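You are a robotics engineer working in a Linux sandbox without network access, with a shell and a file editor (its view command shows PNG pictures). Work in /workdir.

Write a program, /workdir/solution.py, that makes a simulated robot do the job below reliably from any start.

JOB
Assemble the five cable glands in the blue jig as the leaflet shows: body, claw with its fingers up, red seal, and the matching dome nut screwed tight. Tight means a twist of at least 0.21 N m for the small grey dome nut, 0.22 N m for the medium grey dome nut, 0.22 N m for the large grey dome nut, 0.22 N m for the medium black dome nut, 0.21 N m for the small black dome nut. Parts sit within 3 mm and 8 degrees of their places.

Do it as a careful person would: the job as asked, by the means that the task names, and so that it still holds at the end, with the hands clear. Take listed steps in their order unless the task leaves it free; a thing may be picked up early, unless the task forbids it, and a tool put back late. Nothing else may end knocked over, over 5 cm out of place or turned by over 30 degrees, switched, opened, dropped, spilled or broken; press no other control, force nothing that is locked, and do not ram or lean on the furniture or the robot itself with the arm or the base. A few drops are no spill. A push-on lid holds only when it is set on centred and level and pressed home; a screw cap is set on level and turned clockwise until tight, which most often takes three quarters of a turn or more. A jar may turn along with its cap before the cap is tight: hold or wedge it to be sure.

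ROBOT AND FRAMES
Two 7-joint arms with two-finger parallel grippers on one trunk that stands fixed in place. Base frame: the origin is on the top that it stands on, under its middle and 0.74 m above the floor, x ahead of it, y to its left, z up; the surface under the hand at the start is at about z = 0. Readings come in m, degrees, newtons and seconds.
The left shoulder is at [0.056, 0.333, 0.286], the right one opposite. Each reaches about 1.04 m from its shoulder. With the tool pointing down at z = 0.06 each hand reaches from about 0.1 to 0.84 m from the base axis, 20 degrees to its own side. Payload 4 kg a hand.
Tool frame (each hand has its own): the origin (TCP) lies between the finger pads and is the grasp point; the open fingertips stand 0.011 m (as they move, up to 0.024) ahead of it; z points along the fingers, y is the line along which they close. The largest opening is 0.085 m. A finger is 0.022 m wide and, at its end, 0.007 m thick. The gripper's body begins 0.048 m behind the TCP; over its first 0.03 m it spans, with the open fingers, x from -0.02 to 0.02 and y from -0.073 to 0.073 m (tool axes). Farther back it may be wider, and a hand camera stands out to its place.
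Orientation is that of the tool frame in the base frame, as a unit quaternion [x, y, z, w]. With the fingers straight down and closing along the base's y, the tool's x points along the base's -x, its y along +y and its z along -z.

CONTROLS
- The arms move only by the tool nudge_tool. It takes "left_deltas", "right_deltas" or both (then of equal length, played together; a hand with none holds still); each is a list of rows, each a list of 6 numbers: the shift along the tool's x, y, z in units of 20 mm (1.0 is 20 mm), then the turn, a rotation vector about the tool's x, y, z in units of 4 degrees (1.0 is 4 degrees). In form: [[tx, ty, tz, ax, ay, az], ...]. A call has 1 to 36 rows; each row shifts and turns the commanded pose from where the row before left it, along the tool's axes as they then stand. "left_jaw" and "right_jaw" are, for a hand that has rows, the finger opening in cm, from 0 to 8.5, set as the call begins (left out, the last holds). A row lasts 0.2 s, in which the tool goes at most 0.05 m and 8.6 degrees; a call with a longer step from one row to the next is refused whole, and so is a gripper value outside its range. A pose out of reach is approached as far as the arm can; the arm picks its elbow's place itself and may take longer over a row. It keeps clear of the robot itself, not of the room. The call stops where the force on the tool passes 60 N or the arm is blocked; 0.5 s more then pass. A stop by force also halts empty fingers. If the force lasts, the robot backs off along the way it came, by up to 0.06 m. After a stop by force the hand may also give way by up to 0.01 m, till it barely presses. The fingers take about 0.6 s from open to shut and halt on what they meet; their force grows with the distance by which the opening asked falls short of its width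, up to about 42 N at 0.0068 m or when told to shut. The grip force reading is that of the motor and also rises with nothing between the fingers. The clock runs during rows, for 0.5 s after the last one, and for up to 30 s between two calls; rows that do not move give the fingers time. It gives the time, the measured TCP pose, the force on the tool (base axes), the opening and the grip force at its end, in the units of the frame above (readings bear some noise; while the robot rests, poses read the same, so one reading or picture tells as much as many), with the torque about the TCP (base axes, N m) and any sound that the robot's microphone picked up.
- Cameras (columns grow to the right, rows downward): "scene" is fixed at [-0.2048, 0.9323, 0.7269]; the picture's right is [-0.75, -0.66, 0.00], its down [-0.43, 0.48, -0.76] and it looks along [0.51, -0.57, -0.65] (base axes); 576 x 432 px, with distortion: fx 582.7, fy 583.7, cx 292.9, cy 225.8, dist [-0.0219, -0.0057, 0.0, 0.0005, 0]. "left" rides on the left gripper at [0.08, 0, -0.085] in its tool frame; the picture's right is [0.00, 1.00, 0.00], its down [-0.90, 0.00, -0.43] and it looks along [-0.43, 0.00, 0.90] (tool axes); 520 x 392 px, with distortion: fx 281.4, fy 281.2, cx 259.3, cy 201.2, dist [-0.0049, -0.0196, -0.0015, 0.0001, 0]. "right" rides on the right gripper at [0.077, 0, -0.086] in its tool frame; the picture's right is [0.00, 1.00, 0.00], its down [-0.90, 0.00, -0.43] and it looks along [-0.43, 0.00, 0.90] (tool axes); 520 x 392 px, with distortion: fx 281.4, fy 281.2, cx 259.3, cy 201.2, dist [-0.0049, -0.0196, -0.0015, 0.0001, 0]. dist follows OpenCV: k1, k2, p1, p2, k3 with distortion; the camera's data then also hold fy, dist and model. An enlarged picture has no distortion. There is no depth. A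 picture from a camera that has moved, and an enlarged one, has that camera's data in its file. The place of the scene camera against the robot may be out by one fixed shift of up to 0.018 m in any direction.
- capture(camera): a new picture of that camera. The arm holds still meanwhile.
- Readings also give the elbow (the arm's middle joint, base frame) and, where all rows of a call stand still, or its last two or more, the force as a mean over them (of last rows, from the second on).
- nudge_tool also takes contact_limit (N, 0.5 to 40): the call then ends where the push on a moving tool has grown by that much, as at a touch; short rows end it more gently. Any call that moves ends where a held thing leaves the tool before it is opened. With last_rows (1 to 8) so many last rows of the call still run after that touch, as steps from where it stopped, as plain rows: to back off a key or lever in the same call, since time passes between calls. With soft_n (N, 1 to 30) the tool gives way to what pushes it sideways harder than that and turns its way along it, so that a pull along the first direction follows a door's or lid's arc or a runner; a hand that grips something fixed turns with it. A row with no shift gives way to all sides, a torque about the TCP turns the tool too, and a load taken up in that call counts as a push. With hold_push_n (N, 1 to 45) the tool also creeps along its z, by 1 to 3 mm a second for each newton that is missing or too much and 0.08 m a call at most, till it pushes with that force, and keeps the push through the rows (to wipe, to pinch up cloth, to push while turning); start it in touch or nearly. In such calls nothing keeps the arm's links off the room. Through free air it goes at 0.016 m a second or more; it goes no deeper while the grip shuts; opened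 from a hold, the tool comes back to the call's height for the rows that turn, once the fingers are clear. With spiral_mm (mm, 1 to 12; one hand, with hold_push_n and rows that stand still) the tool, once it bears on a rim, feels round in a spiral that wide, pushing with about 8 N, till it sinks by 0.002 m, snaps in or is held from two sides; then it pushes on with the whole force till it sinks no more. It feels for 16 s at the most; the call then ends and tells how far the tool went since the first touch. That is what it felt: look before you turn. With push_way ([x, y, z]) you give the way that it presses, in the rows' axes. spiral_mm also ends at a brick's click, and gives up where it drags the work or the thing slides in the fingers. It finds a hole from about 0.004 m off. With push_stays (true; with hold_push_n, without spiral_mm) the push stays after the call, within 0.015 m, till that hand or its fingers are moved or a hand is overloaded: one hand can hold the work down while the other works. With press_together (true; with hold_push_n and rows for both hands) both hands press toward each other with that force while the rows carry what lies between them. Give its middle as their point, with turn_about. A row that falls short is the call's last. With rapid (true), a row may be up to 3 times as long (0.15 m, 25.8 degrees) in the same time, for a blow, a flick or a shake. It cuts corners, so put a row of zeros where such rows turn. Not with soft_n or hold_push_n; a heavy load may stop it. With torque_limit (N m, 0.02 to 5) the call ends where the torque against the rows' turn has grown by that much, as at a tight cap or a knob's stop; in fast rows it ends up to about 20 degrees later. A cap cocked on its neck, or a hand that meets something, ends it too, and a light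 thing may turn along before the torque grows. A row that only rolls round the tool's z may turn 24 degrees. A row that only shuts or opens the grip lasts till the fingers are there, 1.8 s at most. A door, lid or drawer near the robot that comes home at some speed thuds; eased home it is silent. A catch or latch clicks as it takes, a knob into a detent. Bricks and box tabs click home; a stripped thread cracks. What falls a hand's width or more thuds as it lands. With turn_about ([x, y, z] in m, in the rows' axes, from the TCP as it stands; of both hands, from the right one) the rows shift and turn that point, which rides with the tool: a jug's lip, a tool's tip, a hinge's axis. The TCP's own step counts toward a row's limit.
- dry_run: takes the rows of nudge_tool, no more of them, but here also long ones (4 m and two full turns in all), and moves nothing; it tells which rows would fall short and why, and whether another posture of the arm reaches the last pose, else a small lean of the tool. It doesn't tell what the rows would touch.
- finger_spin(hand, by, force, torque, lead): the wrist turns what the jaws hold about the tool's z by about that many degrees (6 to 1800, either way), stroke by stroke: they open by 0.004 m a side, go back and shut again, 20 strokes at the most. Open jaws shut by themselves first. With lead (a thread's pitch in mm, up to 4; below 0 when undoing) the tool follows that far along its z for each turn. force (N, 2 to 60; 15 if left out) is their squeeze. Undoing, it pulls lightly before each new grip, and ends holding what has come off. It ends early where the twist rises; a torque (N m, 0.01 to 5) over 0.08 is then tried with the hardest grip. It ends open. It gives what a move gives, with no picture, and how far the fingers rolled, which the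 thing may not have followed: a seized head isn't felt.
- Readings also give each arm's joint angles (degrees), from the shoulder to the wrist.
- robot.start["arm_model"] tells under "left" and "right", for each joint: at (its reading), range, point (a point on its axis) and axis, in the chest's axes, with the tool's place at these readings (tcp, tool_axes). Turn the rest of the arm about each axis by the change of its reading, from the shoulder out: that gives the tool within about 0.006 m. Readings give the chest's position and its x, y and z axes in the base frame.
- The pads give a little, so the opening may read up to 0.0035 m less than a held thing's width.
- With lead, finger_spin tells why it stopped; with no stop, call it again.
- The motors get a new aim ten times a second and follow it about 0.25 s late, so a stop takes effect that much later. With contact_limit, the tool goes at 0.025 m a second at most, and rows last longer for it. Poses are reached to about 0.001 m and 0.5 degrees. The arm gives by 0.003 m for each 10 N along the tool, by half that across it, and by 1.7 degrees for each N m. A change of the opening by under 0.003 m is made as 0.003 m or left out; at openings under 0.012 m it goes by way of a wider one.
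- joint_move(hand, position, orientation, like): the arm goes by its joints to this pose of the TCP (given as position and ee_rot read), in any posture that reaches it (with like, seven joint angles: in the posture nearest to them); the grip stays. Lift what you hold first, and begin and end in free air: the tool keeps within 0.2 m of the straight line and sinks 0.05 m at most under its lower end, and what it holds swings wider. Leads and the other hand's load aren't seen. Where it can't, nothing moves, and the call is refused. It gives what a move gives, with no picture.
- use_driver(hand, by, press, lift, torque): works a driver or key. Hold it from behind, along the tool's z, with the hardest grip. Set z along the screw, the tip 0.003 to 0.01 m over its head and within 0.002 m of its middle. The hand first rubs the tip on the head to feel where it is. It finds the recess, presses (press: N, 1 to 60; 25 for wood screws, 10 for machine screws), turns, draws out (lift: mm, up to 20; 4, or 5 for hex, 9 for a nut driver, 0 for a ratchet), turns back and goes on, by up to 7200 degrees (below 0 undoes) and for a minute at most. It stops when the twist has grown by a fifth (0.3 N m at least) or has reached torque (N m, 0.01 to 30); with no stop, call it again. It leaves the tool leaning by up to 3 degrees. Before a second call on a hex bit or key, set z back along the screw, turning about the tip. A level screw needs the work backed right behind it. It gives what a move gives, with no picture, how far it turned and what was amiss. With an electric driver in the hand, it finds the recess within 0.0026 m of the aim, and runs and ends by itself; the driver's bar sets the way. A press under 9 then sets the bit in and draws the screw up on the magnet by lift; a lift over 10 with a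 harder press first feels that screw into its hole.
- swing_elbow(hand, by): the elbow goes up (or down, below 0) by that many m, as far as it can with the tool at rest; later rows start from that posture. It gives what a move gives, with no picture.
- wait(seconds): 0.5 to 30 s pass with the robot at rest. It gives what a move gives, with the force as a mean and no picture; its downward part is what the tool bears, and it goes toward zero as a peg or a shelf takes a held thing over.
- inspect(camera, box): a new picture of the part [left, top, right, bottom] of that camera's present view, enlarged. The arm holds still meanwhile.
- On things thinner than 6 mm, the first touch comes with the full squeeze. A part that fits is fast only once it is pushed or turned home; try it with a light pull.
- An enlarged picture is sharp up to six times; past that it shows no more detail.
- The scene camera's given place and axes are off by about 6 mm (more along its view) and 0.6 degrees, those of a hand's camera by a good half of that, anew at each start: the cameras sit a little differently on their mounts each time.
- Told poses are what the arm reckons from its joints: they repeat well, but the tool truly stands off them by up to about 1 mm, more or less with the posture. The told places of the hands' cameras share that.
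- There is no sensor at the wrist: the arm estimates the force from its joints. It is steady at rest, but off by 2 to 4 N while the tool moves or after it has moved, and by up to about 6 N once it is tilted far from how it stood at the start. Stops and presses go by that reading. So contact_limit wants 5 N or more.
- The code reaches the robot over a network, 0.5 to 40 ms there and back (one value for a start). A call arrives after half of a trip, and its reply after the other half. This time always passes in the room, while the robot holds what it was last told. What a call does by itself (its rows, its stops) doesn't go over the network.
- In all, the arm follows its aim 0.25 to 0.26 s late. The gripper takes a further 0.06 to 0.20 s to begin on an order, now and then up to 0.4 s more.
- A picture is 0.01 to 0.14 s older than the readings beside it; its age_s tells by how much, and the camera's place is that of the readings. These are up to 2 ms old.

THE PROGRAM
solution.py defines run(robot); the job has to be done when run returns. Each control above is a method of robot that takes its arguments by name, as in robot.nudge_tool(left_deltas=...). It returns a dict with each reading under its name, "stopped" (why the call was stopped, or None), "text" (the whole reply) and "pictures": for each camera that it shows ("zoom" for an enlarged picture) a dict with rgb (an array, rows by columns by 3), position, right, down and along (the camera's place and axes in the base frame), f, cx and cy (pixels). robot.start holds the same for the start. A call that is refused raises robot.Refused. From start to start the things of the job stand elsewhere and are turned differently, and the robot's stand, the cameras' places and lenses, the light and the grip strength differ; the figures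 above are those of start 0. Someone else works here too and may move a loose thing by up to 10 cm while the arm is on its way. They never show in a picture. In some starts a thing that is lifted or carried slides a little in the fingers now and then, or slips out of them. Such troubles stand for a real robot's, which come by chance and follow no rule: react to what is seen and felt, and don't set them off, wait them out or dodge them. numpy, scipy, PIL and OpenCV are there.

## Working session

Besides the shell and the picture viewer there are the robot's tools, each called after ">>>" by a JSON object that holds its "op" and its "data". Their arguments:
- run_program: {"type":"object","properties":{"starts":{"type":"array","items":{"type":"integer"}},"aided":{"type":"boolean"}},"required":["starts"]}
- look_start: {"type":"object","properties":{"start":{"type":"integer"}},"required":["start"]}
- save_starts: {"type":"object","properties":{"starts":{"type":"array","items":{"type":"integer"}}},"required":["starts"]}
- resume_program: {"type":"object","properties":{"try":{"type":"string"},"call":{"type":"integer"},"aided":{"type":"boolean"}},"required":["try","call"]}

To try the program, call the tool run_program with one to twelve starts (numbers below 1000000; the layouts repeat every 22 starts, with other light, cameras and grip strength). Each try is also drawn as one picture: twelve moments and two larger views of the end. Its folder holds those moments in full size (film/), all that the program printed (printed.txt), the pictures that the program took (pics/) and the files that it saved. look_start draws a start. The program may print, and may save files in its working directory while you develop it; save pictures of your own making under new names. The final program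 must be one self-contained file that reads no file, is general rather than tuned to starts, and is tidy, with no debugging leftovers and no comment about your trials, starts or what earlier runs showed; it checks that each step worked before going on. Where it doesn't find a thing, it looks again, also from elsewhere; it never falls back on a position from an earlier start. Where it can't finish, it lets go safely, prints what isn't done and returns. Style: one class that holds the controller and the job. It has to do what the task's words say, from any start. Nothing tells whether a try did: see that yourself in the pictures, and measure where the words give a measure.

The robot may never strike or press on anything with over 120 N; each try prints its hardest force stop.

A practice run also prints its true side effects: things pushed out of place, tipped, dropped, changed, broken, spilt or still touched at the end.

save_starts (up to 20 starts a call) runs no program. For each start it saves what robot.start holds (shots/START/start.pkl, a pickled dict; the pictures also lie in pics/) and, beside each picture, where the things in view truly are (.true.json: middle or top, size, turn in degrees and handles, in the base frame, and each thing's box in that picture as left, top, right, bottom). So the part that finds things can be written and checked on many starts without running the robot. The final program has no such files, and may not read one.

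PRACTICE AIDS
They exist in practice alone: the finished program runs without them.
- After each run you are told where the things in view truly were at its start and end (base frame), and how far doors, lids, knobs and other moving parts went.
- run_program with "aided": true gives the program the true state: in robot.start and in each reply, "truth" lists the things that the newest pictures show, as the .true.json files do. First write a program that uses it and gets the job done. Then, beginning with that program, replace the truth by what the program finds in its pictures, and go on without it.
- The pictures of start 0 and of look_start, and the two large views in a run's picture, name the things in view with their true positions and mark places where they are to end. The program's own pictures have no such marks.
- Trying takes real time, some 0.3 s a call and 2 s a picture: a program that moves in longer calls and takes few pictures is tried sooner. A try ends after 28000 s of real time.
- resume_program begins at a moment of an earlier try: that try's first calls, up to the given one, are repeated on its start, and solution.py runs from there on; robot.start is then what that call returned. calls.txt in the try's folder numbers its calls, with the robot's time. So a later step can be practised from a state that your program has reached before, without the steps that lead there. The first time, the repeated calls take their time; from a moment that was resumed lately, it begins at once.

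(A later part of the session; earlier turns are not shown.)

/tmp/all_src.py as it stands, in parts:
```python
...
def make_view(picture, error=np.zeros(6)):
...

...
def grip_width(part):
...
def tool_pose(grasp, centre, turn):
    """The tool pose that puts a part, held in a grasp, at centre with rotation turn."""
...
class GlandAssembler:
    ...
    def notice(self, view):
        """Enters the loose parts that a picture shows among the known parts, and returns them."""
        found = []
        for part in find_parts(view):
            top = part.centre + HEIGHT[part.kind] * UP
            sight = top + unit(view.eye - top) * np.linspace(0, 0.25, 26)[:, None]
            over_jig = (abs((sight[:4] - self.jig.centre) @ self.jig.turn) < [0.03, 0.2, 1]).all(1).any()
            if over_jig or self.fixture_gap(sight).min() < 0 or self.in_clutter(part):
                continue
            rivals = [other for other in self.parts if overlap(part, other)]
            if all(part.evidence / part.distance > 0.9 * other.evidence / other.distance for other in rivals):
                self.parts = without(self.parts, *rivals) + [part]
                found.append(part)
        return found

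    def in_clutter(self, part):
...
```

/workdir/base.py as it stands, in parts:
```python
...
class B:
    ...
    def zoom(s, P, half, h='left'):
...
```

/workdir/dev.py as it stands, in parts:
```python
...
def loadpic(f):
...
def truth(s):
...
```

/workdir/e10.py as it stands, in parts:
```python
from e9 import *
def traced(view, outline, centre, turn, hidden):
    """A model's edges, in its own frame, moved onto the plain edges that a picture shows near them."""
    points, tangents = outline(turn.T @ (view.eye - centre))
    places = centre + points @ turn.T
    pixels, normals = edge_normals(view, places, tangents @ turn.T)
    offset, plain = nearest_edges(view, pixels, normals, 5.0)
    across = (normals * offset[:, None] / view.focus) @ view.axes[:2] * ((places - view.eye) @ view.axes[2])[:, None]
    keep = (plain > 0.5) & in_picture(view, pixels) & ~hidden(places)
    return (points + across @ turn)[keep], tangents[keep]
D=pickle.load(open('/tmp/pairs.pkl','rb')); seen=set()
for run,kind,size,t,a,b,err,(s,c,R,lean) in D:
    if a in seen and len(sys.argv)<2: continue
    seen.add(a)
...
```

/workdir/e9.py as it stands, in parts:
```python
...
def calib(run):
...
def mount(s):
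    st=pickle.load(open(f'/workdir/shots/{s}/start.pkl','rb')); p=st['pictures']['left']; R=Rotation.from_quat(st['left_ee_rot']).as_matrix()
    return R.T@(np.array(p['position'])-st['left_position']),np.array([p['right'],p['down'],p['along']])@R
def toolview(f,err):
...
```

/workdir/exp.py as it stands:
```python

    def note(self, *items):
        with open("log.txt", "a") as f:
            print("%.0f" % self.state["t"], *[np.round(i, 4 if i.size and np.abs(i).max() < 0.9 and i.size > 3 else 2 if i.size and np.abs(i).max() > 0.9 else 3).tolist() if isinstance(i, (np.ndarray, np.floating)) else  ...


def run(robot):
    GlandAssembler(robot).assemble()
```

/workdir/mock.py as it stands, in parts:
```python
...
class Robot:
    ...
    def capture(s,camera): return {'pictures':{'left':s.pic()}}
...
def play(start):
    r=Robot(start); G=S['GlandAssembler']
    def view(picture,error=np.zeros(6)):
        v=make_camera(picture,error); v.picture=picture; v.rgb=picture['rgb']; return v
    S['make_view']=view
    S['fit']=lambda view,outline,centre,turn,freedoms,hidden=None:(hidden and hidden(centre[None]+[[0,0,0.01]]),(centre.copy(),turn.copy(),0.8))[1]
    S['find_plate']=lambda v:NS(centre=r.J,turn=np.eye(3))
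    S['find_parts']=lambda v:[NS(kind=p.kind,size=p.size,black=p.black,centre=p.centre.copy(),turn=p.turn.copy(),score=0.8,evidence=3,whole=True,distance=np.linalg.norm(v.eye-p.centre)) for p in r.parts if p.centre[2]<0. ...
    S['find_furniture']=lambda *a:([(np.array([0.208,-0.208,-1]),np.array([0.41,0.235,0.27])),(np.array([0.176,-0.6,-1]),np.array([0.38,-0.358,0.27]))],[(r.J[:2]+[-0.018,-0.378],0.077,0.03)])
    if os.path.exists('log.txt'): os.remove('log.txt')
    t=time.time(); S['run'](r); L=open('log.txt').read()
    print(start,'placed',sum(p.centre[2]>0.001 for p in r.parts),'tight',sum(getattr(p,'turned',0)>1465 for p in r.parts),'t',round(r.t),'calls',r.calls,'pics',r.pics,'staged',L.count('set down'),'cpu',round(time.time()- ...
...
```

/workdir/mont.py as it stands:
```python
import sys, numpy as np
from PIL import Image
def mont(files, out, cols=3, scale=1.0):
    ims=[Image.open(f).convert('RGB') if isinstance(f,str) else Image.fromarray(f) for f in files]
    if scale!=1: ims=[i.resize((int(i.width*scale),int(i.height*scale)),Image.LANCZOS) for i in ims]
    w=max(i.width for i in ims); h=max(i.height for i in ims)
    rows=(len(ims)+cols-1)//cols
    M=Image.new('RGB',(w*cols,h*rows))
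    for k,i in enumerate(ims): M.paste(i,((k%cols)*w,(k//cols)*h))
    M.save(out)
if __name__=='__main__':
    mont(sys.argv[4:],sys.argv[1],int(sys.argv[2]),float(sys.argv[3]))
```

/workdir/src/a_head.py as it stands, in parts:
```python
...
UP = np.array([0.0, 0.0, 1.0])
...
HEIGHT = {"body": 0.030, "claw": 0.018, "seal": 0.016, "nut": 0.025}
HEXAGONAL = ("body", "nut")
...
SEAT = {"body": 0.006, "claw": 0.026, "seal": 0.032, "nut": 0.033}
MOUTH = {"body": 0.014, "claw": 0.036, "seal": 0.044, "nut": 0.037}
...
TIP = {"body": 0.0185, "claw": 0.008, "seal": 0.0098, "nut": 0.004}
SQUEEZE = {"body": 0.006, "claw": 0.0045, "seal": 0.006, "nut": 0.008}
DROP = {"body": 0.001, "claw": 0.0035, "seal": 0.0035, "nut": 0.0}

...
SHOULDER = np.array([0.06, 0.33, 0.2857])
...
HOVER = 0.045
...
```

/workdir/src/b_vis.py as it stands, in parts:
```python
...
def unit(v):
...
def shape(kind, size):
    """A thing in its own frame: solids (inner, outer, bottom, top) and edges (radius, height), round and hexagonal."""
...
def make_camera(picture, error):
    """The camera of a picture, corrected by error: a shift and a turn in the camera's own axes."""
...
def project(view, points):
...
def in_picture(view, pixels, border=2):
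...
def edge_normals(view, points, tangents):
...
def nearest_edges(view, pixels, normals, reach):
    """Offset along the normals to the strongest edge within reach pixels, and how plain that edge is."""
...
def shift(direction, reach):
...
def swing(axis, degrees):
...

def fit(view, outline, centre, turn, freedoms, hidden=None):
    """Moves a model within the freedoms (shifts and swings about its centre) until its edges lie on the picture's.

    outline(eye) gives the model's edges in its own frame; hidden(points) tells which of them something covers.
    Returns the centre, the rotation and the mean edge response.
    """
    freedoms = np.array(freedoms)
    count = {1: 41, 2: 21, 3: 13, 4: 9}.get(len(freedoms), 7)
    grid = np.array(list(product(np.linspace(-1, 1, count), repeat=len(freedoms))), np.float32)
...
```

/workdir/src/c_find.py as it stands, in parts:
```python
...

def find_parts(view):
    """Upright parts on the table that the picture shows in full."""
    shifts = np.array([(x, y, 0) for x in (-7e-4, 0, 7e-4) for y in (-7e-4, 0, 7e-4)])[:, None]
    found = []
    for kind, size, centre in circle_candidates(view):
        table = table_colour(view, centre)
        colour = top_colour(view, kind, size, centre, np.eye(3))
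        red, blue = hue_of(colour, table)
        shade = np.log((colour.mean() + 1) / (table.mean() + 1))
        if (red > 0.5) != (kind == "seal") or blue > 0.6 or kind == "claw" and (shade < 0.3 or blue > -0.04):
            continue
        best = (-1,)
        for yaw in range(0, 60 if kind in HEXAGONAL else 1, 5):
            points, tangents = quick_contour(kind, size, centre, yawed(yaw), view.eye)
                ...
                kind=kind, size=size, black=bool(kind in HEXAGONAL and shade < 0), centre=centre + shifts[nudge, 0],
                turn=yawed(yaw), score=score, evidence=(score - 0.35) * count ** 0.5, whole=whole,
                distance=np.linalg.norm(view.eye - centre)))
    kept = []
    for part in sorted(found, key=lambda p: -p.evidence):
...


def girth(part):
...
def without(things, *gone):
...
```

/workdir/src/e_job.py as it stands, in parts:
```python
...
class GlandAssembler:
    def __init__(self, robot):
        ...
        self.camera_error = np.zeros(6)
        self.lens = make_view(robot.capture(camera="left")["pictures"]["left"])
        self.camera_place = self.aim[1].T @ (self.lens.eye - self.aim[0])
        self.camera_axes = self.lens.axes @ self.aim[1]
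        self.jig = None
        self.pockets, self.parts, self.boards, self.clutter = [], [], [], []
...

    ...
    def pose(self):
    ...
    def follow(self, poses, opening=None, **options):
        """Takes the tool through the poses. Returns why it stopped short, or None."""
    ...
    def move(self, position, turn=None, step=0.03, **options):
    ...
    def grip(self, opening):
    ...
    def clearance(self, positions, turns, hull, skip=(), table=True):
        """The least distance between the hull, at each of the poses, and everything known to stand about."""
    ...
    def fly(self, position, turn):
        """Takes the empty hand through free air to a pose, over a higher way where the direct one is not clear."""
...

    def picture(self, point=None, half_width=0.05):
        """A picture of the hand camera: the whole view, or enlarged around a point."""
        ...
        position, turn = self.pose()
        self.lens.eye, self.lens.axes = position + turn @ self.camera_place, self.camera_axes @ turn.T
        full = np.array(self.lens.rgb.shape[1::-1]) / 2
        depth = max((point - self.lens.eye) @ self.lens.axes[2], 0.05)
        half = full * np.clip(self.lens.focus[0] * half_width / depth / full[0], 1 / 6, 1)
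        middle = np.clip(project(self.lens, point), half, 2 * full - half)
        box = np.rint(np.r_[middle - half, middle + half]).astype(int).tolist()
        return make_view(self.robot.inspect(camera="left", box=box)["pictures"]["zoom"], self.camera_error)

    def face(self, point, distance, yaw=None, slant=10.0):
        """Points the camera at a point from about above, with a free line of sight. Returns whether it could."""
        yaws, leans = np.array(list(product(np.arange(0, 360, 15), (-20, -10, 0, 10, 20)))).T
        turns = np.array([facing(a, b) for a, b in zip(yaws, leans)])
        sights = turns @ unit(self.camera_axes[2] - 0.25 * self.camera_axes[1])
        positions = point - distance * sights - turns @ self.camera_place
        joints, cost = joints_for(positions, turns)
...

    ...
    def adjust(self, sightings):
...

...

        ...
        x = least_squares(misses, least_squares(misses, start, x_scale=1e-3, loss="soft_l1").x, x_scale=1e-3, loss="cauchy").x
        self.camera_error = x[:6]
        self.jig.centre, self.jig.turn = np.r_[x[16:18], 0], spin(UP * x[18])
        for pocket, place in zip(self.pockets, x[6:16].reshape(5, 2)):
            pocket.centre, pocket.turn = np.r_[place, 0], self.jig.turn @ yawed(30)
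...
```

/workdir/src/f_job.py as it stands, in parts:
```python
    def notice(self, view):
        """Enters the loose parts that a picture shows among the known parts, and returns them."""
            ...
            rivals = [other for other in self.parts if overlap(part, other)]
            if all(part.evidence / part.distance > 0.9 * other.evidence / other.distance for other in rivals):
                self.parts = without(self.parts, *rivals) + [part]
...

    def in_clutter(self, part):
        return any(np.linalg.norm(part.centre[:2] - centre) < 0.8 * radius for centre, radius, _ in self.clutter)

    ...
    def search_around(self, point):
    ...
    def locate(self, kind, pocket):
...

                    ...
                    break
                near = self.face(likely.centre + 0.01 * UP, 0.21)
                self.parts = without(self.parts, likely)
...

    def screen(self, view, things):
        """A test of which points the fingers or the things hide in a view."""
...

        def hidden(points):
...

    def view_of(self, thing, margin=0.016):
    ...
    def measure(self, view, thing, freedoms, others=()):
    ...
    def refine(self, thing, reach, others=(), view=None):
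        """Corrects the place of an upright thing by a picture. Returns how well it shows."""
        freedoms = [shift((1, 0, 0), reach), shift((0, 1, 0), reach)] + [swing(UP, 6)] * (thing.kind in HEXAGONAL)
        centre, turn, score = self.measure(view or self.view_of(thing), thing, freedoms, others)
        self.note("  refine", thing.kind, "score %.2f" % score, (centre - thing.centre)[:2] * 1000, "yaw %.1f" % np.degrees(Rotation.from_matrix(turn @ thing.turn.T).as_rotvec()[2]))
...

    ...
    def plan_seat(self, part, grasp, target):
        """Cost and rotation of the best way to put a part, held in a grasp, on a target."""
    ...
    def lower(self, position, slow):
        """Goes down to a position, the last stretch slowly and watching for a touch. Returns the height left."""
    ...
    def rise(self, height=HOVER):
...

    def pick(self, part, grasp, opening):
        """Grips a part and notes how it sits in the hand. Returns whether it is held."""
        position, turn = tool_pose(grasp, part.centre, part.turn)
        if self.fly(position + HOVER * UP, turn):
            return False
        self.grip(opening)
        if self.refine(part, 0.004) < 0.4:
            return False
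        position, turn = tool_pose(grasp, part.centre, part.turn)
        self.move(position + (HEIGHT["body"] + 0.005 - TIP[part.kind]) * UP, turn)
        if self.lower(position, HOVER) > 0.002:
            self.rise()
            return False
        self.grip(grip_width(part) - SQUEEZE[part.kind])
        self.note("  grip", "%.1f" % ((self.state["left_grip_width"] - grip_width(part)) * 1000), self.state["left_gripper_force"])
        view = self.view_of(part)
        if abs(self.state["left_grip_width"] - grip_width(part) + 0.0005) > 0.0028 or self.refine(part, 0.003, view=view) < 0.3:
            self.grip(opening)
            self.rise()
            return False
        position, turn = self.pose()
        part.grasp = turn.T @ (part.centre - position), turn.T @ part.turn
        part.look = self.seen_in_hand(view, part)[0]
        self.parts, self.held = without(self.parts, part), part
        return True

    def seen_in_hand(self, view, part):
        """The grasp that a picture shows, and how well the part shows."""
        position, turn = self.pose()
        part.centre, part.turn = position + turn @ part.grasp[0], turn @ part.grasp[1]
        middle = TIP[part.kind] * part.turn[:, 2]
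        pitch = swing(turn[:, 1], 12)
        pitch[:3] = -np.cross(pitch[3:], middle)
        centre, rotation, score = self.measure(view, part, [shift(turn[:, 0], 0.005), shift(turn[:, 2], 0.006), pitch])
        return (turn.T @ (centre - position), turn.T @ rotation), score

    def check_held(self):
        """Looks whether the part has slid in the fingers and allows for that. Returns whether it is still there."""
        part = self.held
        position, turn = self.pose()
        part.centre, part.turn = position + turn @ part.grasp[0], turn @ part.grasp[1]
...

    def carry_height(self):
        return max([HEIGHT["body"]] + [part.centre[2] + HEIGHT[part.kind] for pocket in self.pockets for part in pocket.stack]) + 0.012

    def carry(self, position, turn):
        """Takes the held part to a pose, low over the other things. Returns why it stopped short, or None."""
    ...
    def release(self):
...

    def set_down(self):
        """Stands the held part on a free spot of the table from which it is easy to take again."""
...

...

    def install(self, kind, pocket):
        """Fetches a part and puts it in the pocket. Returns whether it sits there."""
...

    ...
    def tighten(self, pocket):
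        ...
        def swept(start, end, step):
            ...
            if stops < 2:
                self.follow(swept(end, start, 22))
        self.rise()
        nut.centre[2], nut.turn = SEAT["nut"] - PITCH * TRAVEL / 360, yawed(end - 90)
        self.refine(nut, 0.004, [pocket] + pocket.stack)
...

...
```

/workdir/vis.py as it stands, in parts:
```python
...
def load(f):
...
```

```bash
cd /workdir && grep -n "stroke" runs/020_start*/log.txt | cut -c1-150; python3 lg.py 020_start8 810 915 | tr '|' '\n' | cut -c1-150 | head -24
```

```text
runs/020_start0/log.txt:505:968   stroke (np.float64(2.9634620558904787), 0, np.float64(-224.7306840259232), 180)
runs/020_start0/log.txt:531:1083   stroke (np.float64(2.0621975784033495), 0, np.float64(-209.87407695199005), 180)
runs/020_start0/log.txt:557:1200   stroke (np.float64(2.062213593507236), 0, np.float64(104.71314427400281), 180)
runs/020_start21/log.txt:308:543   stroke (np.float64(2.048768290945862), 0, np.float64(-209.96545893078195), 180)
runs/020_start21/log.txt:334:659   stroke (np.float64(2.165199848585203), 0, np.float64(105.32920900234171), 180)
runs/020_start21/log.txt:360:774   stroke (np.float64(2.474128426789375), 0, np.float64(135.18337008917732), 180)
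runs/020_start21/log.txt:386:890   stroke (np.float64(2.046684530794862), 0, np.float64(120.09803129833793), 180)
runs/020_start21/log.txt:414:1043   stroke (np.float64(3.235258201331255), -12, np.float64(59.894913394137404), 120)
runs/020_start8/log.txt:288:634   stroke (np.float64(3.240339936480722), -12, np.float64(76.07951378254137), 120)
runs/020_start8/log.txt:323:818   stroke (np.float64(2.082939783079577), 0, np.float64(90.41514988624019), 180)
runs/020_start8/log.txt:349:928   stroke (np.float64(2.059807802557056), 0, np.float64(90.47528790996478), 180)
 
 lower left 5.8 [-0.03,0.18] [1.9,-0.1,0.8] STOP5 
 carry 0 1 2 gap 0.02 
 held 0.43 [-1.1,0,1.1] [0,-1.1,0.0] w 0.2 
 refine body 0.63 [-0.06,-0.03] yaw 0.1 
 lower left 1.6 [0.08,-0.32] [2.1,-0.3,3.8] 
 refine nut 0.81 [-0.82,0.69] yaw 0.3 
 seated nut 1 0.81 off 1.1 tilt [-0.09,-0.56,-0.31] 0.81 
 stroke ((2.1),0,(90.4),180) 
 lower left -0.4 [-0.31,-0.31] [1.0,0,1.1] 
 turn 180 w 0.2 z -0.2 [-0.41,0.19] [-0.2,-0.6,4.6] 0.12 [-7,32,-43,139,53,27,8] 
 turn 360 w 0.2 z -0.9 [-0.11,0.29] [-1.2,0.8,0.6] 0.18 [-3,30,-37,139,48,24,14] 
 turn 540 w 0.2 z -0.7 [-0.21,-0.01] [-1.1,0.2,-0.6] 0.15 [0,29,-34,139,45,23,17] 
 turn 720 w 0.2 z -0.8 [-0.11,-0.01] [0.6,1.7,0.4] 0.15 [1,29,-32,139,43,22,19] 
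 turn 900 w 0.2 z -1.2 [-0.41,-0.31] [-1.6,-1.8,0.3] 0.15 [1,29,-32,139,44,21,18] 
 turn 1080 w 0.2 z -0.7 [-0.31,0.29] [-0.5,1.9,-0.1] 0.13 [1,29,-32,139,45,22,17] 
 turn 1260 w 0.2 z -1.1 [-0.31,-0.01] [-2.4,0.2,0.8] 0.14 [1,29,-32,139,46,22,16] 
 turn 1440 w 0.2 z -0.8 [-0.31,0.59] [-0.9,0.4,-0.5] 0.18 [1,30,-32,139,46,22,16] 
 turn 1470 w 0.2 z -1.4 [0.09,-0.51] [1.7,-0.5,0.4] 0.16 [29,25,5,140,-9,15,-76] STOP5 
 turn 1473 w 0.2 z -1.3 [-0.11,-0.51] [1.2,-1.2,-0.3] 0.13 [29,25,4,140,-8,15,-74] STOP3 
 refine nut 0.79 [0.42,-0.60] yaw 0.2
909 DONE nut 1 True
913 look nut 0 [0.197,0.446] nut0:0.74 
 plan ('1.0',0.01,T,-20)
```

```bash
cd /workdir && python3 lg.py 020_start8 633 790 | tr '|' '\n' | cut -c1-150 | head -22; awk '$2>640 && $2<665' runs/020_start8/calls.txt | tr '\n' ';'; grep -i -A3 "nut" runs/020_start8/printed.txt | head
```

```text
 
 refine nut 0.79 [-1.4,-0.61] yaw 1.0 
 seated nut 1 0.79 off 1.6 tilt [0.5,0.16,-0.96] 0.76 
 stroke ((3.2),-12,(76.1),120) 
 lower left -0.3 [-0.01,0.04] [1.1,-0.8,1.1] 
 turn 120 w 0.2 z -0.1 [0.05,0.28] [-0.2,1.4,6.4] 0.18 [-10,27,-14,136,29,30,14] 
 turn 240 w 0.2 z -1.6 [-0.23,0.59] [-1.2,1.3,4.3] 0.15 [-8,28,-12,136,28,29,16] 
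 turn 360 w 0.2 z -1.2 [-0.06,0.17] [-2.5,3.1,0.2] 0.2 [-7,28,-10,136,27,30,16] 
 turn 479 w 0.2 z -1.5 [0.12,0.45] [-3.6,0.5,1.1] 0.19 [-6,28,-9,135,25,30,18] 
 turn 600 w 0.6 z -1.4 [0.14,-0.43] [-4.9,0.5,2.4] 0.38 [-5,28,-8,135,25,29,18] 
 turn 720 w 0.2 z -1.6 [-0.06,0.56] [-6.3,2.6,-0.6] 0.15 [-4,28,-7,135,24,29,19] 
 turn 839 w 0.6 z -1.7 [0.31,-0.17] [-7.3,1.1,0.5] 0.2 [-4,28,-7,135,23,30,19] 
 turn 959 w 0.9 z -1.8 [1.6,-0.86] [-6.5,0.9,0.4] 0.21 [-3,28,-6,134,23,30,20] 
 turn 1027 w 1.7 z -1.4 [1.8,-1.7] [-0.4,-0.2,0.3] 0.0 [-9,29,0,131,1,33,0] stopped in row 10 (left hand): the torqu 
 turn 1140 w 0.2 z 0.1 [-0.12,0.70] [-1.6,-2.4,-0.3] 0.3 [-4,27,-6,136,23,28,22] 
 turn 1260 w 0.2 z -0.1 [0.68,0.31] [-1.8,-1.7,-1.1] 0.34 [-3,28,-5,136,23,28,22] 
 turn 1380 w 0.2 z -0.2 [1.7,-0.0] [-1.6,-3.0,-0.9] 0.23 [-3,28,-5,136,22,28,22] 
 turn 1500 w 0.2 z -0.2 [1.3,0.07] [-3.8,-4.1,-0.7] 0.4 [-3,28,-5,135,22,28,22] 
 turn 1528 w 0.2 z -0.4 [2.2,0.69] [0,-0.6,-1.1] -0.02 [-14,28,6,133,-16,31,-14] STOP5 
 turn 1533 w 0.2 z 0.6 [-0.09,-0.32] [1.3,-1.1,-1.4] 0.1 [-14,28,5,134,-15,30,-11] STOP3
517 640.6 s nudge_tool;518 642.3 s nudge_tool;519 646.0 s nudge_tool;520 647.3 s nudge_tool;521 651.0 s nudge_tool;522 652.6 s nudge_tool;523 657.0 s nudge_tool;524 658.3 s nudge_tool;525 662.0 s nudge_tool;526 663.7 s nudge_tool;
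```

```bash
cd /workdir && cat > e11.py <<'E'
from e9 import *
import dev
src=open('src/c_find.py').read(); a=src.index('def find_parts'); b=src.index('    kept = []')
exec(src[a:b].replace('def find_parts','def all_parts').replace('evidence=','count=count,evidence=')+'    return found\n')
rows=[]
for run in sys.argv[1:]:
    s=int(run.split('start')[1]); T=truth(s); err=calib(run)
    for f in sorted(glob.glob(f'runs/{run}/pics/*zoom.png')):
        p=loadpic(f)
        if p['f']>760 or p['position'][2]<0.17: continue
        v=make_view(p,err); C=all_parts(v)
        for t in T:
            near=[c for c in C if np.linalg.norm(c.centre[:2]-t.xy)<0.015 and c.whole]
            right=[c for c in near if (c.kind,c.size,c.black)==(t.kind,t.size,t.black) and np.linalg.norm(c.centre[:2]-t.xy)<0.005]
            if right: rows.append((run,f,t,max(right,key=lambda c:c.score),[c for c in near if (c.kind,c.size,c.black)!=(t.kind,t.size,t.black)]))
pickle.dump(rows,open('/tmp/cands.pkl','wb')); print(len(rows))
E
time python3 e11.py 020_start0 020_start8 020_start21 && python3 - <<'E'
import pickle,numpy as np,collections
rows=pickle.load(open('/tmp/cands.pkl','rb'))
G=collections.defaultdict(list)
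for run,f,t,r,W in rows:
    for w in W:
        if w.score>r.score-0.15: G[(f'{t.kind}{t.size}{"b"*t.black}',f'{w.kind}{w.size}{"b"*w.black}')].append('%.2f/%d:%.2f/%d@%.2f'%(r.score,r.count,w.score,w.count,r.distance))
for k,v in G.items(): print(k,len(v),' '.join(v[:7]))
S=collections.defaultdict(list)
for run,f,t,r,W in rows: S[f'{t.kind}{t.size}{"b"*t.black}',r.distance<0.3].append(r.score)
print(' | '.join('%s%s %d %.2f-%.2f'%(k[0],'N' if k[1] else 'F',len(v),min(v),np.median(v)) for k,v in sorted(S.items())))
E
```

```text
187
('nut0', 'body1') 10 0.70/148:0.64/258@0.43 0.71/148:0.60/254@0.43 0.76/147:0.62/268@0.41 0.64/144:0.60/250@0.44 0.76/155:0.64/268@0.41 0.70/144:0.61/264@0.44 0.73/147:0.64/258@0.43
('nut1', 'body2') 5 0.74/201:0.59/329@0.42 0.73/191:0.62/318@0.43 0.73/191:0.63/322@0.42 0.70/186:0.59/308@0.41 0.73/190:0.60/322@0.44
('nut1', 'claw2') 3 0.74/201:0.62/188@0.42 0.73/191:0.62/186@0.43 0.73/191:0.66/186@0.42
('body0b', 'nut1b') 2 0.84/173:0.69/193@0.39 0.64/199:0.50/193@0.43
('body0', 'body1b') 1 0.64/199:0.50/258@0.42
('body0', 'nut0b') 1 0.64/199:0.50/147@0.42
('body0', 'nut1') 1 0.64/199:0.52/190@0.42
('body1', 'nut2b') 2 0.66/258:0.55/240@0.43 0.66/264:0.52/240@0.44
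('claw2', 'body0b') 2 0.76/170:0.66/172@0.39 0.75/170:0.65/172@0.40
('body1', 'claw2') 2 0.87/230:0.72/170@0.40 0.90/221:0.76/170@0.40
('body0', 'claw1') 5 0.77/207:0.65/140@0.40 0.70/202:0.63/138@0.21 0.83/172:0.77/122@0.22 0.75/200:0.65/138@0.44 0.83/172:0.74/122@0.21
('body1b', 'body2b') 5 0.71/270:0.57/329@0.40 0.69/259:0.62/315@0.42 0.69/259:0.64/329@0.42 0.67/258:0.63/322@0.44 0.77/270:0.63/328@0.41
('body1b', 'nut1b') 3 0.71/270:0.60/201@0.40 0.69/259:0.60/196@0.42 0.67/258:0.64/191@0.44
('nut0', 'claw1') 2 0.64/144:0.49/138@0.44 0.63/143:0.49/136@0.47
('nut1', 'body1') 1 0.73/191:0.60/258@0.42
('nut1', 'claw0') 1 0.73/191:0.61/94@0.42
('nut1', 'body2b') 3 0.72/200:0.66/330@0.42 0.74/201:0.63/329@0.41 0.74/193:0.60/322@0.43
('body0b', 'body1b') 2 0.64/199:0.55/264@0.43 0.75/207:0.64/230@0.39
('body1', 'body2') 1 0.66/264:0.55/324@0.44
('body1', 'nut1b') 1 0.66/264:0.54/193@0.44
('body0b', 'nut0b') 1 0.75/207:0.66/129@0.39
('body1b', 'body0b') 1 0.67/258:0.57/197@0.44
('body1b', 'nut2b') 1 0.67/258:0.53/238@0.44
('nut0', 'body1b') 2 0.75/147:0.62/258@0.43 0.78/155:0.64/259@0.41
('seal0', 'seal1') 1 0.85/55:0.71/82@0.45
('body1', 'body0b') 1 0.90/217:0.75/170@0.39
body0F 5 0.64-0.77 | body0N 3 0.70-0.83 | body0bF 5 0.64-0.81 | body0bN 4 0.68-0.70 | body1F 6 0.66-0.83 | body1N 3 0.83-0.89 | body1bF 4 0.67-0.70 | body1bN 3 0.72-0.77 | body2F 3 0.78-0.81 | body2N 5 0.73-0.84 | claw0F 9 0.70-0.76 | claw0N 12 0.55-0.67 | claw1F 8 0.77-0.78 | claw1N 6 0.72-0.75 | claw2F 5 0.75-0.76 | claw2N 3 0.70-0.73 | nut0F 16 0.63-0.75 | nut0N 4 0.61-0.77 | nut1F 18 0.70-0.80 | nut1N 3 0.81-0.82 | nut2F 7 0.75-0.85 | nut2N 2 0.84-0.87 | seal0F 20 0.72-0.89 | seal0N 3 0.87-0.87 | seal1F 16 0.80-0.89 | seal1N 5 0.86-0.88 | seal2F 6 0.79-0.84 | seal2N 3 0.86-0.87
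real	3m41.059s
user	3m38.291s
sys	0m2.947s
```

```bash
cd /workdir && cp -r src src_020 && python3 - <<'E'
import re
def sub(f,a,b,n=1):
    s=open(f).read(); assert s.count(a)>=1,(f,a); open(f,'w').write(s.replace(a,b,n))
sub('src/a_head.py','DROP = {"body": 0.001,','DROP = {"body": 0.002,')
sub('src/a_head.py','"nut": 0.0}','"nut": 0.001}')
sub('src/c_find.py','evidence=(score - 0.35) * count ** 0.5, whole=whole,\n                distance=np.linalg.norm(view.eye - centre)))','whole=whole,\n                evidence=score + 0.04 * np.log(count) - 0.5 * np.linalg.norm(view.eye - centre)))')
open('src/b_vis.py','a').write('''

def traced(view, outline, centre, turn, hidden):
    """A model's edges, in its own frame, moved onto the plain edges that a picture shows near them."""
    points, tangents = outline(turn.T @ (view.eye - centre))
    places = centre + points @ turn.T
    pixels, normals = edge_normals(view, places, tangents @ turn.T)
    offset, plain = nearest_edges(view, pixels, normals, 5.0)
    across = (normals * offset[:, None] / view.focus) @ view.axes[:2] * ((places - view.eye) @ view.axes[2])[:, None]
    keep = (plain > 0.5) & in_picture(view, pixels) & ~hidden(places)
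    return (points + across @ turn)[keep], tangents[keep]
''')
E='src/e_job.py'
sub(E,'''        self.lens = make_view(robot.capture(camera="left")["pictures"]["left"])
        self.camera_place = self.aim[1].T @ (self.lens.eye - self.aim[0])
        self.camera_axes = self.lens.axes @ self.aim[1]
''','''        self.first_picture = robot.capture(camera="left")["pictures"]["left"]
        self.mount = self.mounted_camera(self.aim)
        self.home = self.aim
''')
sub(E,'''    def picture(self, point=None, half_width=0.05):''','''    def mounted_camera(self, pose):
        """The hand camera in the tool frame, from the first picture and the tool's pose at that time."""
        camera = make_camera(self.first_picture, self.camera_error)
        camera.eye, camera.axes = pose[1].T @ (camera.eye - pose[0]), camera.axes @ pose[1]
        return camera

    def picture(self, point=None, half_width=0.05):''')
sub(E,'''        self.lens.eye, self.lens.axes = position + turn @ self.camera_place, self.camera_axes @ turn.T
        full = np.array(self.lens.rgb.shape[1::-1]) / 2
        depth = max((point - self.lens.eye) @ self.lens.axes[2], 0.05)
        half = full * np.clip(self.lens.focus[0] * half_width / depth / full[0], 1 / 6, 1)
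        middle = np.clip(project(self.lens, point), half, 2 * full - half)
''','''        local = turn.T @ (point - position)
        full = np.array(np.shape(self.first_picture["rgb"])[1::-1]) / 2
        depth = max((local - self.mount.eye) @ self.mount.axes[2], 0.05)
        half = full * np.clip(self.mount.focus[0] * half_width / depth / full[0], 1 / 6, 1)
        middle = np.clip(project(self.mount, local), half, 2 * full - half)
''')
sub(E,'(-20, -10, 0, 10, 20)','np.arange(-40, 31, 10)')
sub(E,'unit(self.camera_axes[2] - 0.25 * self.camera_axes[1])','unit(self.mount.axes[2] - 0.25 * self.mount.axes[1])')
sub(E,'turns @ self.camera_place','turns @ self.mount.eye')
sub(E,'        self.camera_error = x[:6]\n','        self.camera_error = x[:6]\n        self.mount = self.mounted_camera(self.home)\n')
F='src/f_job.py'
sub(F,'part.evidence / part.distance > 0.9 * other.evidence / other.distance','part.evidence > other.evidence - 0.03')
sub(F,'< 0.8 * radius for centre, radius, _ in self.clutter)','< radius - 0.02 for centre, radius, _ in self.clutter)')
s=open(F).read()
a=s.index('                near = self.face(likely.centre'); b=s.index('    def screen(')
s=s[:a]+'''                near = self.face(likely.centre + 0.01 * UP, 0.21, slant=5)
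                self.parts = without(self.parts, likely)
                view = self.picture(likely.centre, 0.1) if near else None
                seen = self.notice(view) if near else []
                self.note("look", kind, pocket.size, likely.centre[:2], " ".join(f"{p.kind}{p.size}{'b' * p.black}:{p.score:.2f}" for p in seen), near and "slant %.0f" % np.degrees(np.arccos(unit(view.eye - likely.centre)[2])))
                part = next(filter(suits, seen), None)
                if part is None:
                    self.search_around(likely.centre)
                elif np.linalg.norm(part.centre - likely.centre) < 0.02 and self.refine(part, 0.002, view=view) > 0.45:
                    return part
        return None

'''+s[b:]
a=s.index('    def pick('); b=s.index('    def carry_height(')
s=s[:a]+'''    def pick(self, part, grasp, opening):
        """Grips a part that is still where it was seen. Returns whether it is held."""
        position, turn = tool_pose(grasp, part.centre, part.turn)
        if self.fly(position + HOVER * UP, turn):
            return False
        self.grip(opening)
        centre, _, score = self.measure(self.view_of(part), part, level_freedoms(part, 0.005))
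        self.note("  hover", "%.2f" % score, (centre - part.centre) @ turn[:, :2] * 1000)
        if score < 0.35 or np.linalg.norm(centre - part.centre) > 0.0025:
            return False
        if self.lower(position, HOVER) < 0.002 and self.take_hold(part, level_freedoms(part, 0.003)):
            return True
        self.grip(opening)
        self.rise()
        return False

    def take_hold(self, part, freedoms):
        """Shuts the fingers on a part and notes how it shows between them. Returns whether it is held."""
        self.grip(grip_width(part) - SQUEEZE[part.kind])
        view = self.view_of(part)
        centre, rotation, score = self.measure(view, part, freedoms)
        position, turn = self.pose()
        self.note("  grip", "%.1f" % ((self.state["left_grip_width"] - grip_width(part)) * 1000), self.state["left_gripper_force"], "%.2f" % score, (centre - part.centre) @ turn[:, :2] * 1000)
        if abs(self.state["left_grip_width"] - grip_width(part) + 0.0005) > 0.0028 or score < 0.3:
            return False
        part.trace = traced(view, partial(contour, part.kind, part.size, step=0.0005), centre, rotation, self.screen(view, ()))
        part.look = turn.T @ (centre - position), turn.T @ rotation
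        part.grasp = part.look[0] + turn.T @ (part.centre - centre) * [1, 0, 1], part.look[1]
        part.slid = 0.0
        self.parts, self.held = without(self.parts, part), part
        return True

    def track(self, others=()):
        """Looks how far the held part has slid in the fingers and allows for that. Returns None where it is gone."""
        part = self.held
        position, turn = self.pose()
        part.centre, part.turn = position + turn @ part.look[0], turn @ part.look[1]
        if self.state["left_grip_width"] < grip_width(part) - SQUEEZE[part.kind] + 0.0008:
            return None
        view = self.view_of(part)
        pitch = swing(turn[:, 1], 20)
        pitch[:3] = -np.cross(pitch[3:], TIP[part.kind] * part.turn[:, 2])
        freedoms = [shift(turn[:, 0], 0.008), shift(turn[:, 2], 0.008), pitch] + [swing(part.turn[:, 2], 12)] * (part.kind == "body")
        centre, rotation, score = fit(view, lambda eye: part.trace, part.centre, part.turn, freedoms, self.screen(view, others))
        rim = np.array([[girth(part), 0, 0], [0, girth(part), 0], [0, 0, HEIGHT[part.kind]]])
        slide = np.linalg.norm(centre - part.centre + rim @ (rotation - part.turn).T, axis=1).max()
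        self.note("  track", "%.2f" % score, "%.1f" % (slide * 1000), *([(centre - part.centre) @ turn * 1000, Rotation.from_matrix(rotation @ part.turn.T).as_rotvec(degrees=True) @ turn, "w %.1f" % ((self.state["left_grip_width"] - grip_width(part)) * 1000)] if slide > 0.0009 or score < 0.55 else []))
        if score < 0.5:
            slide = max(slide, 0.005)
        if slide < 0.0009:
            return 0.0
        look = turn.T @ (centre - position), turn.T @ rotation
        part.grasp, part.look = (part.grasp[0] + look[0] - part.look[0], look[1]), look
        part.centre, part.turn, part.slid = centre, rotation, part.slid + slide
        return slide

'''+s[b:]
a=s.index('    def set_down('); b=s.index('    def install(')
s=s[:a]+'''    def free_spot(self, part):
        """A place and rotation for the held part on the table, from which it is easy to take again."""
        xs, ys = np.meshgrid(np.arange(-0.24, 0.2, 0.02), np.arange(-0.3, 0.26, 0.02))
        spots = self.jig.centre + np.c_[xs.ravel(), ys.ravel(), 0 * xs.ravel()] @ self.jig.turn.T
        room = self.clearance(spots + 0.004 * UP, np.tile(np.eye(3), (len(spots), 1, 1)), np.zeros((1, 4)), table=False)
        reach = np.linalg.norm((spots - SHOULDER)[:, :2], axis=1)
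        cost = np.linalg.norm(spots - self.aim[0], axis=1) + 10 * np.maximum(0.06 - room, 0) + 5 * np.maximum(0.28 - reach, 0)
        options = []
        for centre in spots[np.argsort(cost)[:25]]:
            options.append((*self.plan_seat(part, part.grasp, SimpleNamespace(centre=centre, turn=np.eye(3), stack=None)), centre))
            if options[-1][0] < 2:
                break
        strain, rotation, centre = min(options, key=lambda option: option[0])
        self.note("  set down", centre, strain)
        return centre, rotation

    def set_down(self):
        """Stands the held part on a free spot of the table."""
        part = self.held
        for _ in range(4):
            centre, rotation = self.free_spot(part)
            position, turn = tool_pose(part.grasp, centre, rotation)
            trouble = self.carry(position + self.carry_height() * UP, turn)
            slide = self.track()
            if slide is None:
                return self.lost()
            if trouble or slide > 0.002:
                continue
            if self.lower(position, self.carry_height()) < 0.006:
                break
            self.clutter.append((centre[:2], 0.02, HEIGHT["body"]))
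        else:
            self.lower(self.aim[0] * [1, 1, 0], self.aim[0][2])
        part.centre, part.turn = centre, rotation
        self.parts.append(self.release())
        return False

    def lost(self):
        """Looks for a part that has left the fingers."""
        part, self.held = self.held, None
        self.note("  LOST", self.aim[0], self.state["stopped"])
        self.search_around(part.centre)
        return False

    def insert(self, pocket):
        """Puts the held part in its place in the pocket and lets go. Returns whether it went in."""
        part = self.held
        support = {"body": pocket, "seal": pocket.stack and pocket.stack[-1]}.get(part.kind) or pocket.stack[0]
        for _ in range(4):
            strain, rotation = self.plan_seat(part, part.grasp, pocket)
            if not np.isfinite(strain) or part.slid > 0.003:
                break
            position, turn = tool_pose(part.grasp, support.centre * [1, 1, 0] + self.carry_height() * UP, rotation)
            offset = (position + turn @ self.mount.eye - support.centre) * [1, 1, 0]
            asides = position - offset * np.linspace(0.8, 0, 7)[:, None]
            strains = self.strain([(aside, turn) for aside in asides], grip_width(part), rises=(0,))
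            trouble = self.carry(asides[int(np.argmin(strains + np.arange(7) / 2))], turn)
            slide = self.track()
            if slide is None:
                return self.lost()
            if trouble or slide:
                continue
            self.note("  aside", int(np.argmin(strains + np.arange(7) / 2)), "%.0f" % np.degrees(np.arccos(unit(self.aim[0] + turn @ self.mount.eye - support.centre - 0.03 * UP)[2])))
            self.refine(support, 0.002, [pocket, part] + pocket.stack)
            foot = support.centre * [1, 1, 0] + (SEAT[part.kind] + DROP[part.kind]) * UP
            position, turn = tool_pose(part.grasp, foot, rotation)
            self.move(position + (self.carry_height() - foot[2]) * UP, turn)
            left = self.lower(position, MOUTH[part.kind] - foot[2] + (0.013 if part.kind in HEXAGONAL else 0.003))
            slide = self.track([pocket] + pocket.stack)
            if slide is None or left < 0.0025 and slide < 0.002:
                part.centre, part.turn = foot - DROP[part.kind] * UP, rotation
                self.release()
                return self.check_seated(pocket, part, support)
        return self.set_down()

    def check_seated(self, pocket, part, support):
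        view = self.view_of(part)
        others = [pocket] + pocket.stack
        c, r, s = self.measure(view, part, [shift((1, 0, 0), 0.004), shift((0, 1, 0), 0.004), swing((1, 0, 0), 10), swing((0, 1, 0), 10)], others)
        centre, _, score = self.measure(view, part, level_freedoms(part, 0.003), others)
        self.note("  seated", part.kind, part.size, "%.2f" % score, (centre - part.centre) @ self.aim[1][:, :2] * 1000, "tilt %.1f" % np.degrees(np.arccos(min(r[2, 2], 1))), "%.2f" % s)
        pocket.stack.append(part)
        return True

'''+s[b:]
s=s.replace('''        freedoms = [shift((1, 0, 0), reach), shift((0, 1, 0), reach)] + [swing(UP, 6)] * (thing.kind in HEXAGONAL)
        centre, turn, score = self.measure(view or self.view_of(thing), thing, freedoms, others)''','''        centre, turn, score = self.measure(view or self.view_of(thing), thing, level_freedoms(thing, reach), others)''')
s=s.replace('''                self.follow(swept(end, start, 22))
''','''                self.follow(swept(end, start, 22))
                self.aim = (self.aim[0] + self.pose()[0]) / 2, self.aim[1]
''')
open(F,'w').write(s)
sub('src/b_vis.py','def fit(view,','''def level_freedoms(thing, reach):
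    return [shift((1, 0, 0), reach), shift((0, 1, 0), reach)] + [swing(UP, 6)] * (thing.kind in HEXAGONAL)


def fit(view,''')
sub('mock.py',"S['find_plate']=","S['traced']=lambda *a:None\n    S['find_plate']=")
E
./build.sh exp.py && (python3 mock.py 0 1 2 3 4 5 6 7 8 9 10 & python3 mock.py 11 12 13 14 15 16 17 18 19 20 21; wait) 2>&1 | cut -c1-220
```

```text
0 placed 20 tight 5 t 986 calls 492 pics 191 staged 2 cpu 8 []
11 placed 20 tight 5 t 1032 calls 508 pics 191 staged 2 cpu 9 []
1 placed 20 tight 5 t 1037 calls 510 pics 191 staged 2 cpu 7 []
12 placed 20 tight 5 t 1100 calls 538 pics 203 staged 5 cpu 10 []
2 placed 20 tight 5 t 980 calls 493 pics 192 staged 2 cpu 7 []
13 placed 20 tight 5 t 1080 calls 524 pics 191 staged 2 cpu 8 []
3 placed 20 tight 5 t 1058 calls 517 pics 195 staged 3 cpu 8 []
14 placed 20 tight 5 t 999 calls 501 pics 195 staged 3 cpu 8 []
4 placed 20 tight 5 t 984 calls 492 pics 191 staged 2 cpu 8 []
15 placed 20 tight 5 t 981 calls 492 pics 191 staged 2 cpu 8 []
5 placed 20 tight 5 t 1011 calls 499 pics 187 staged 1 cpu 7 []
6 placed 20 tight 5 t 1035 calls 509 pics 191 staged 2 cpu 8 []
16 placed 20 tight 5 t 1083 calls 527 pics 200 staged 4 cpu 11 []
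7 placed 20 tight 5 t 1054 calls 519 pics 195 staged 3 cpu 9 []
17 placed 20 tight 5 t 1002 calls 501 pics 195 staged 3 cpu 9 []
8 placed 20 tight 5 t 1076 calls 528 pics 199 staged 4 cpu 7 []
18 placed 20 tight 5 t 998 calls 501 pics 195 staged 3 cpu 10 []
9 placed 20 tight 5 t 966 calls 483 pics 187 staged 1 cpu 8 []
19 placed 20 tight 5 t 979 calls 492 pics 191 staged 2 cpu 9 []
10 placed 20 tight 5 t 1025 calls 510 pics 199 staged 4 cpu 8 []
20 placed 20 tight 5 t 982 calls 492 pics 191 staged 2 cpu 8 []
21 placed 20 tight 5 t 984 calls 492 pics 191 staged 2 cpu 8 []
```

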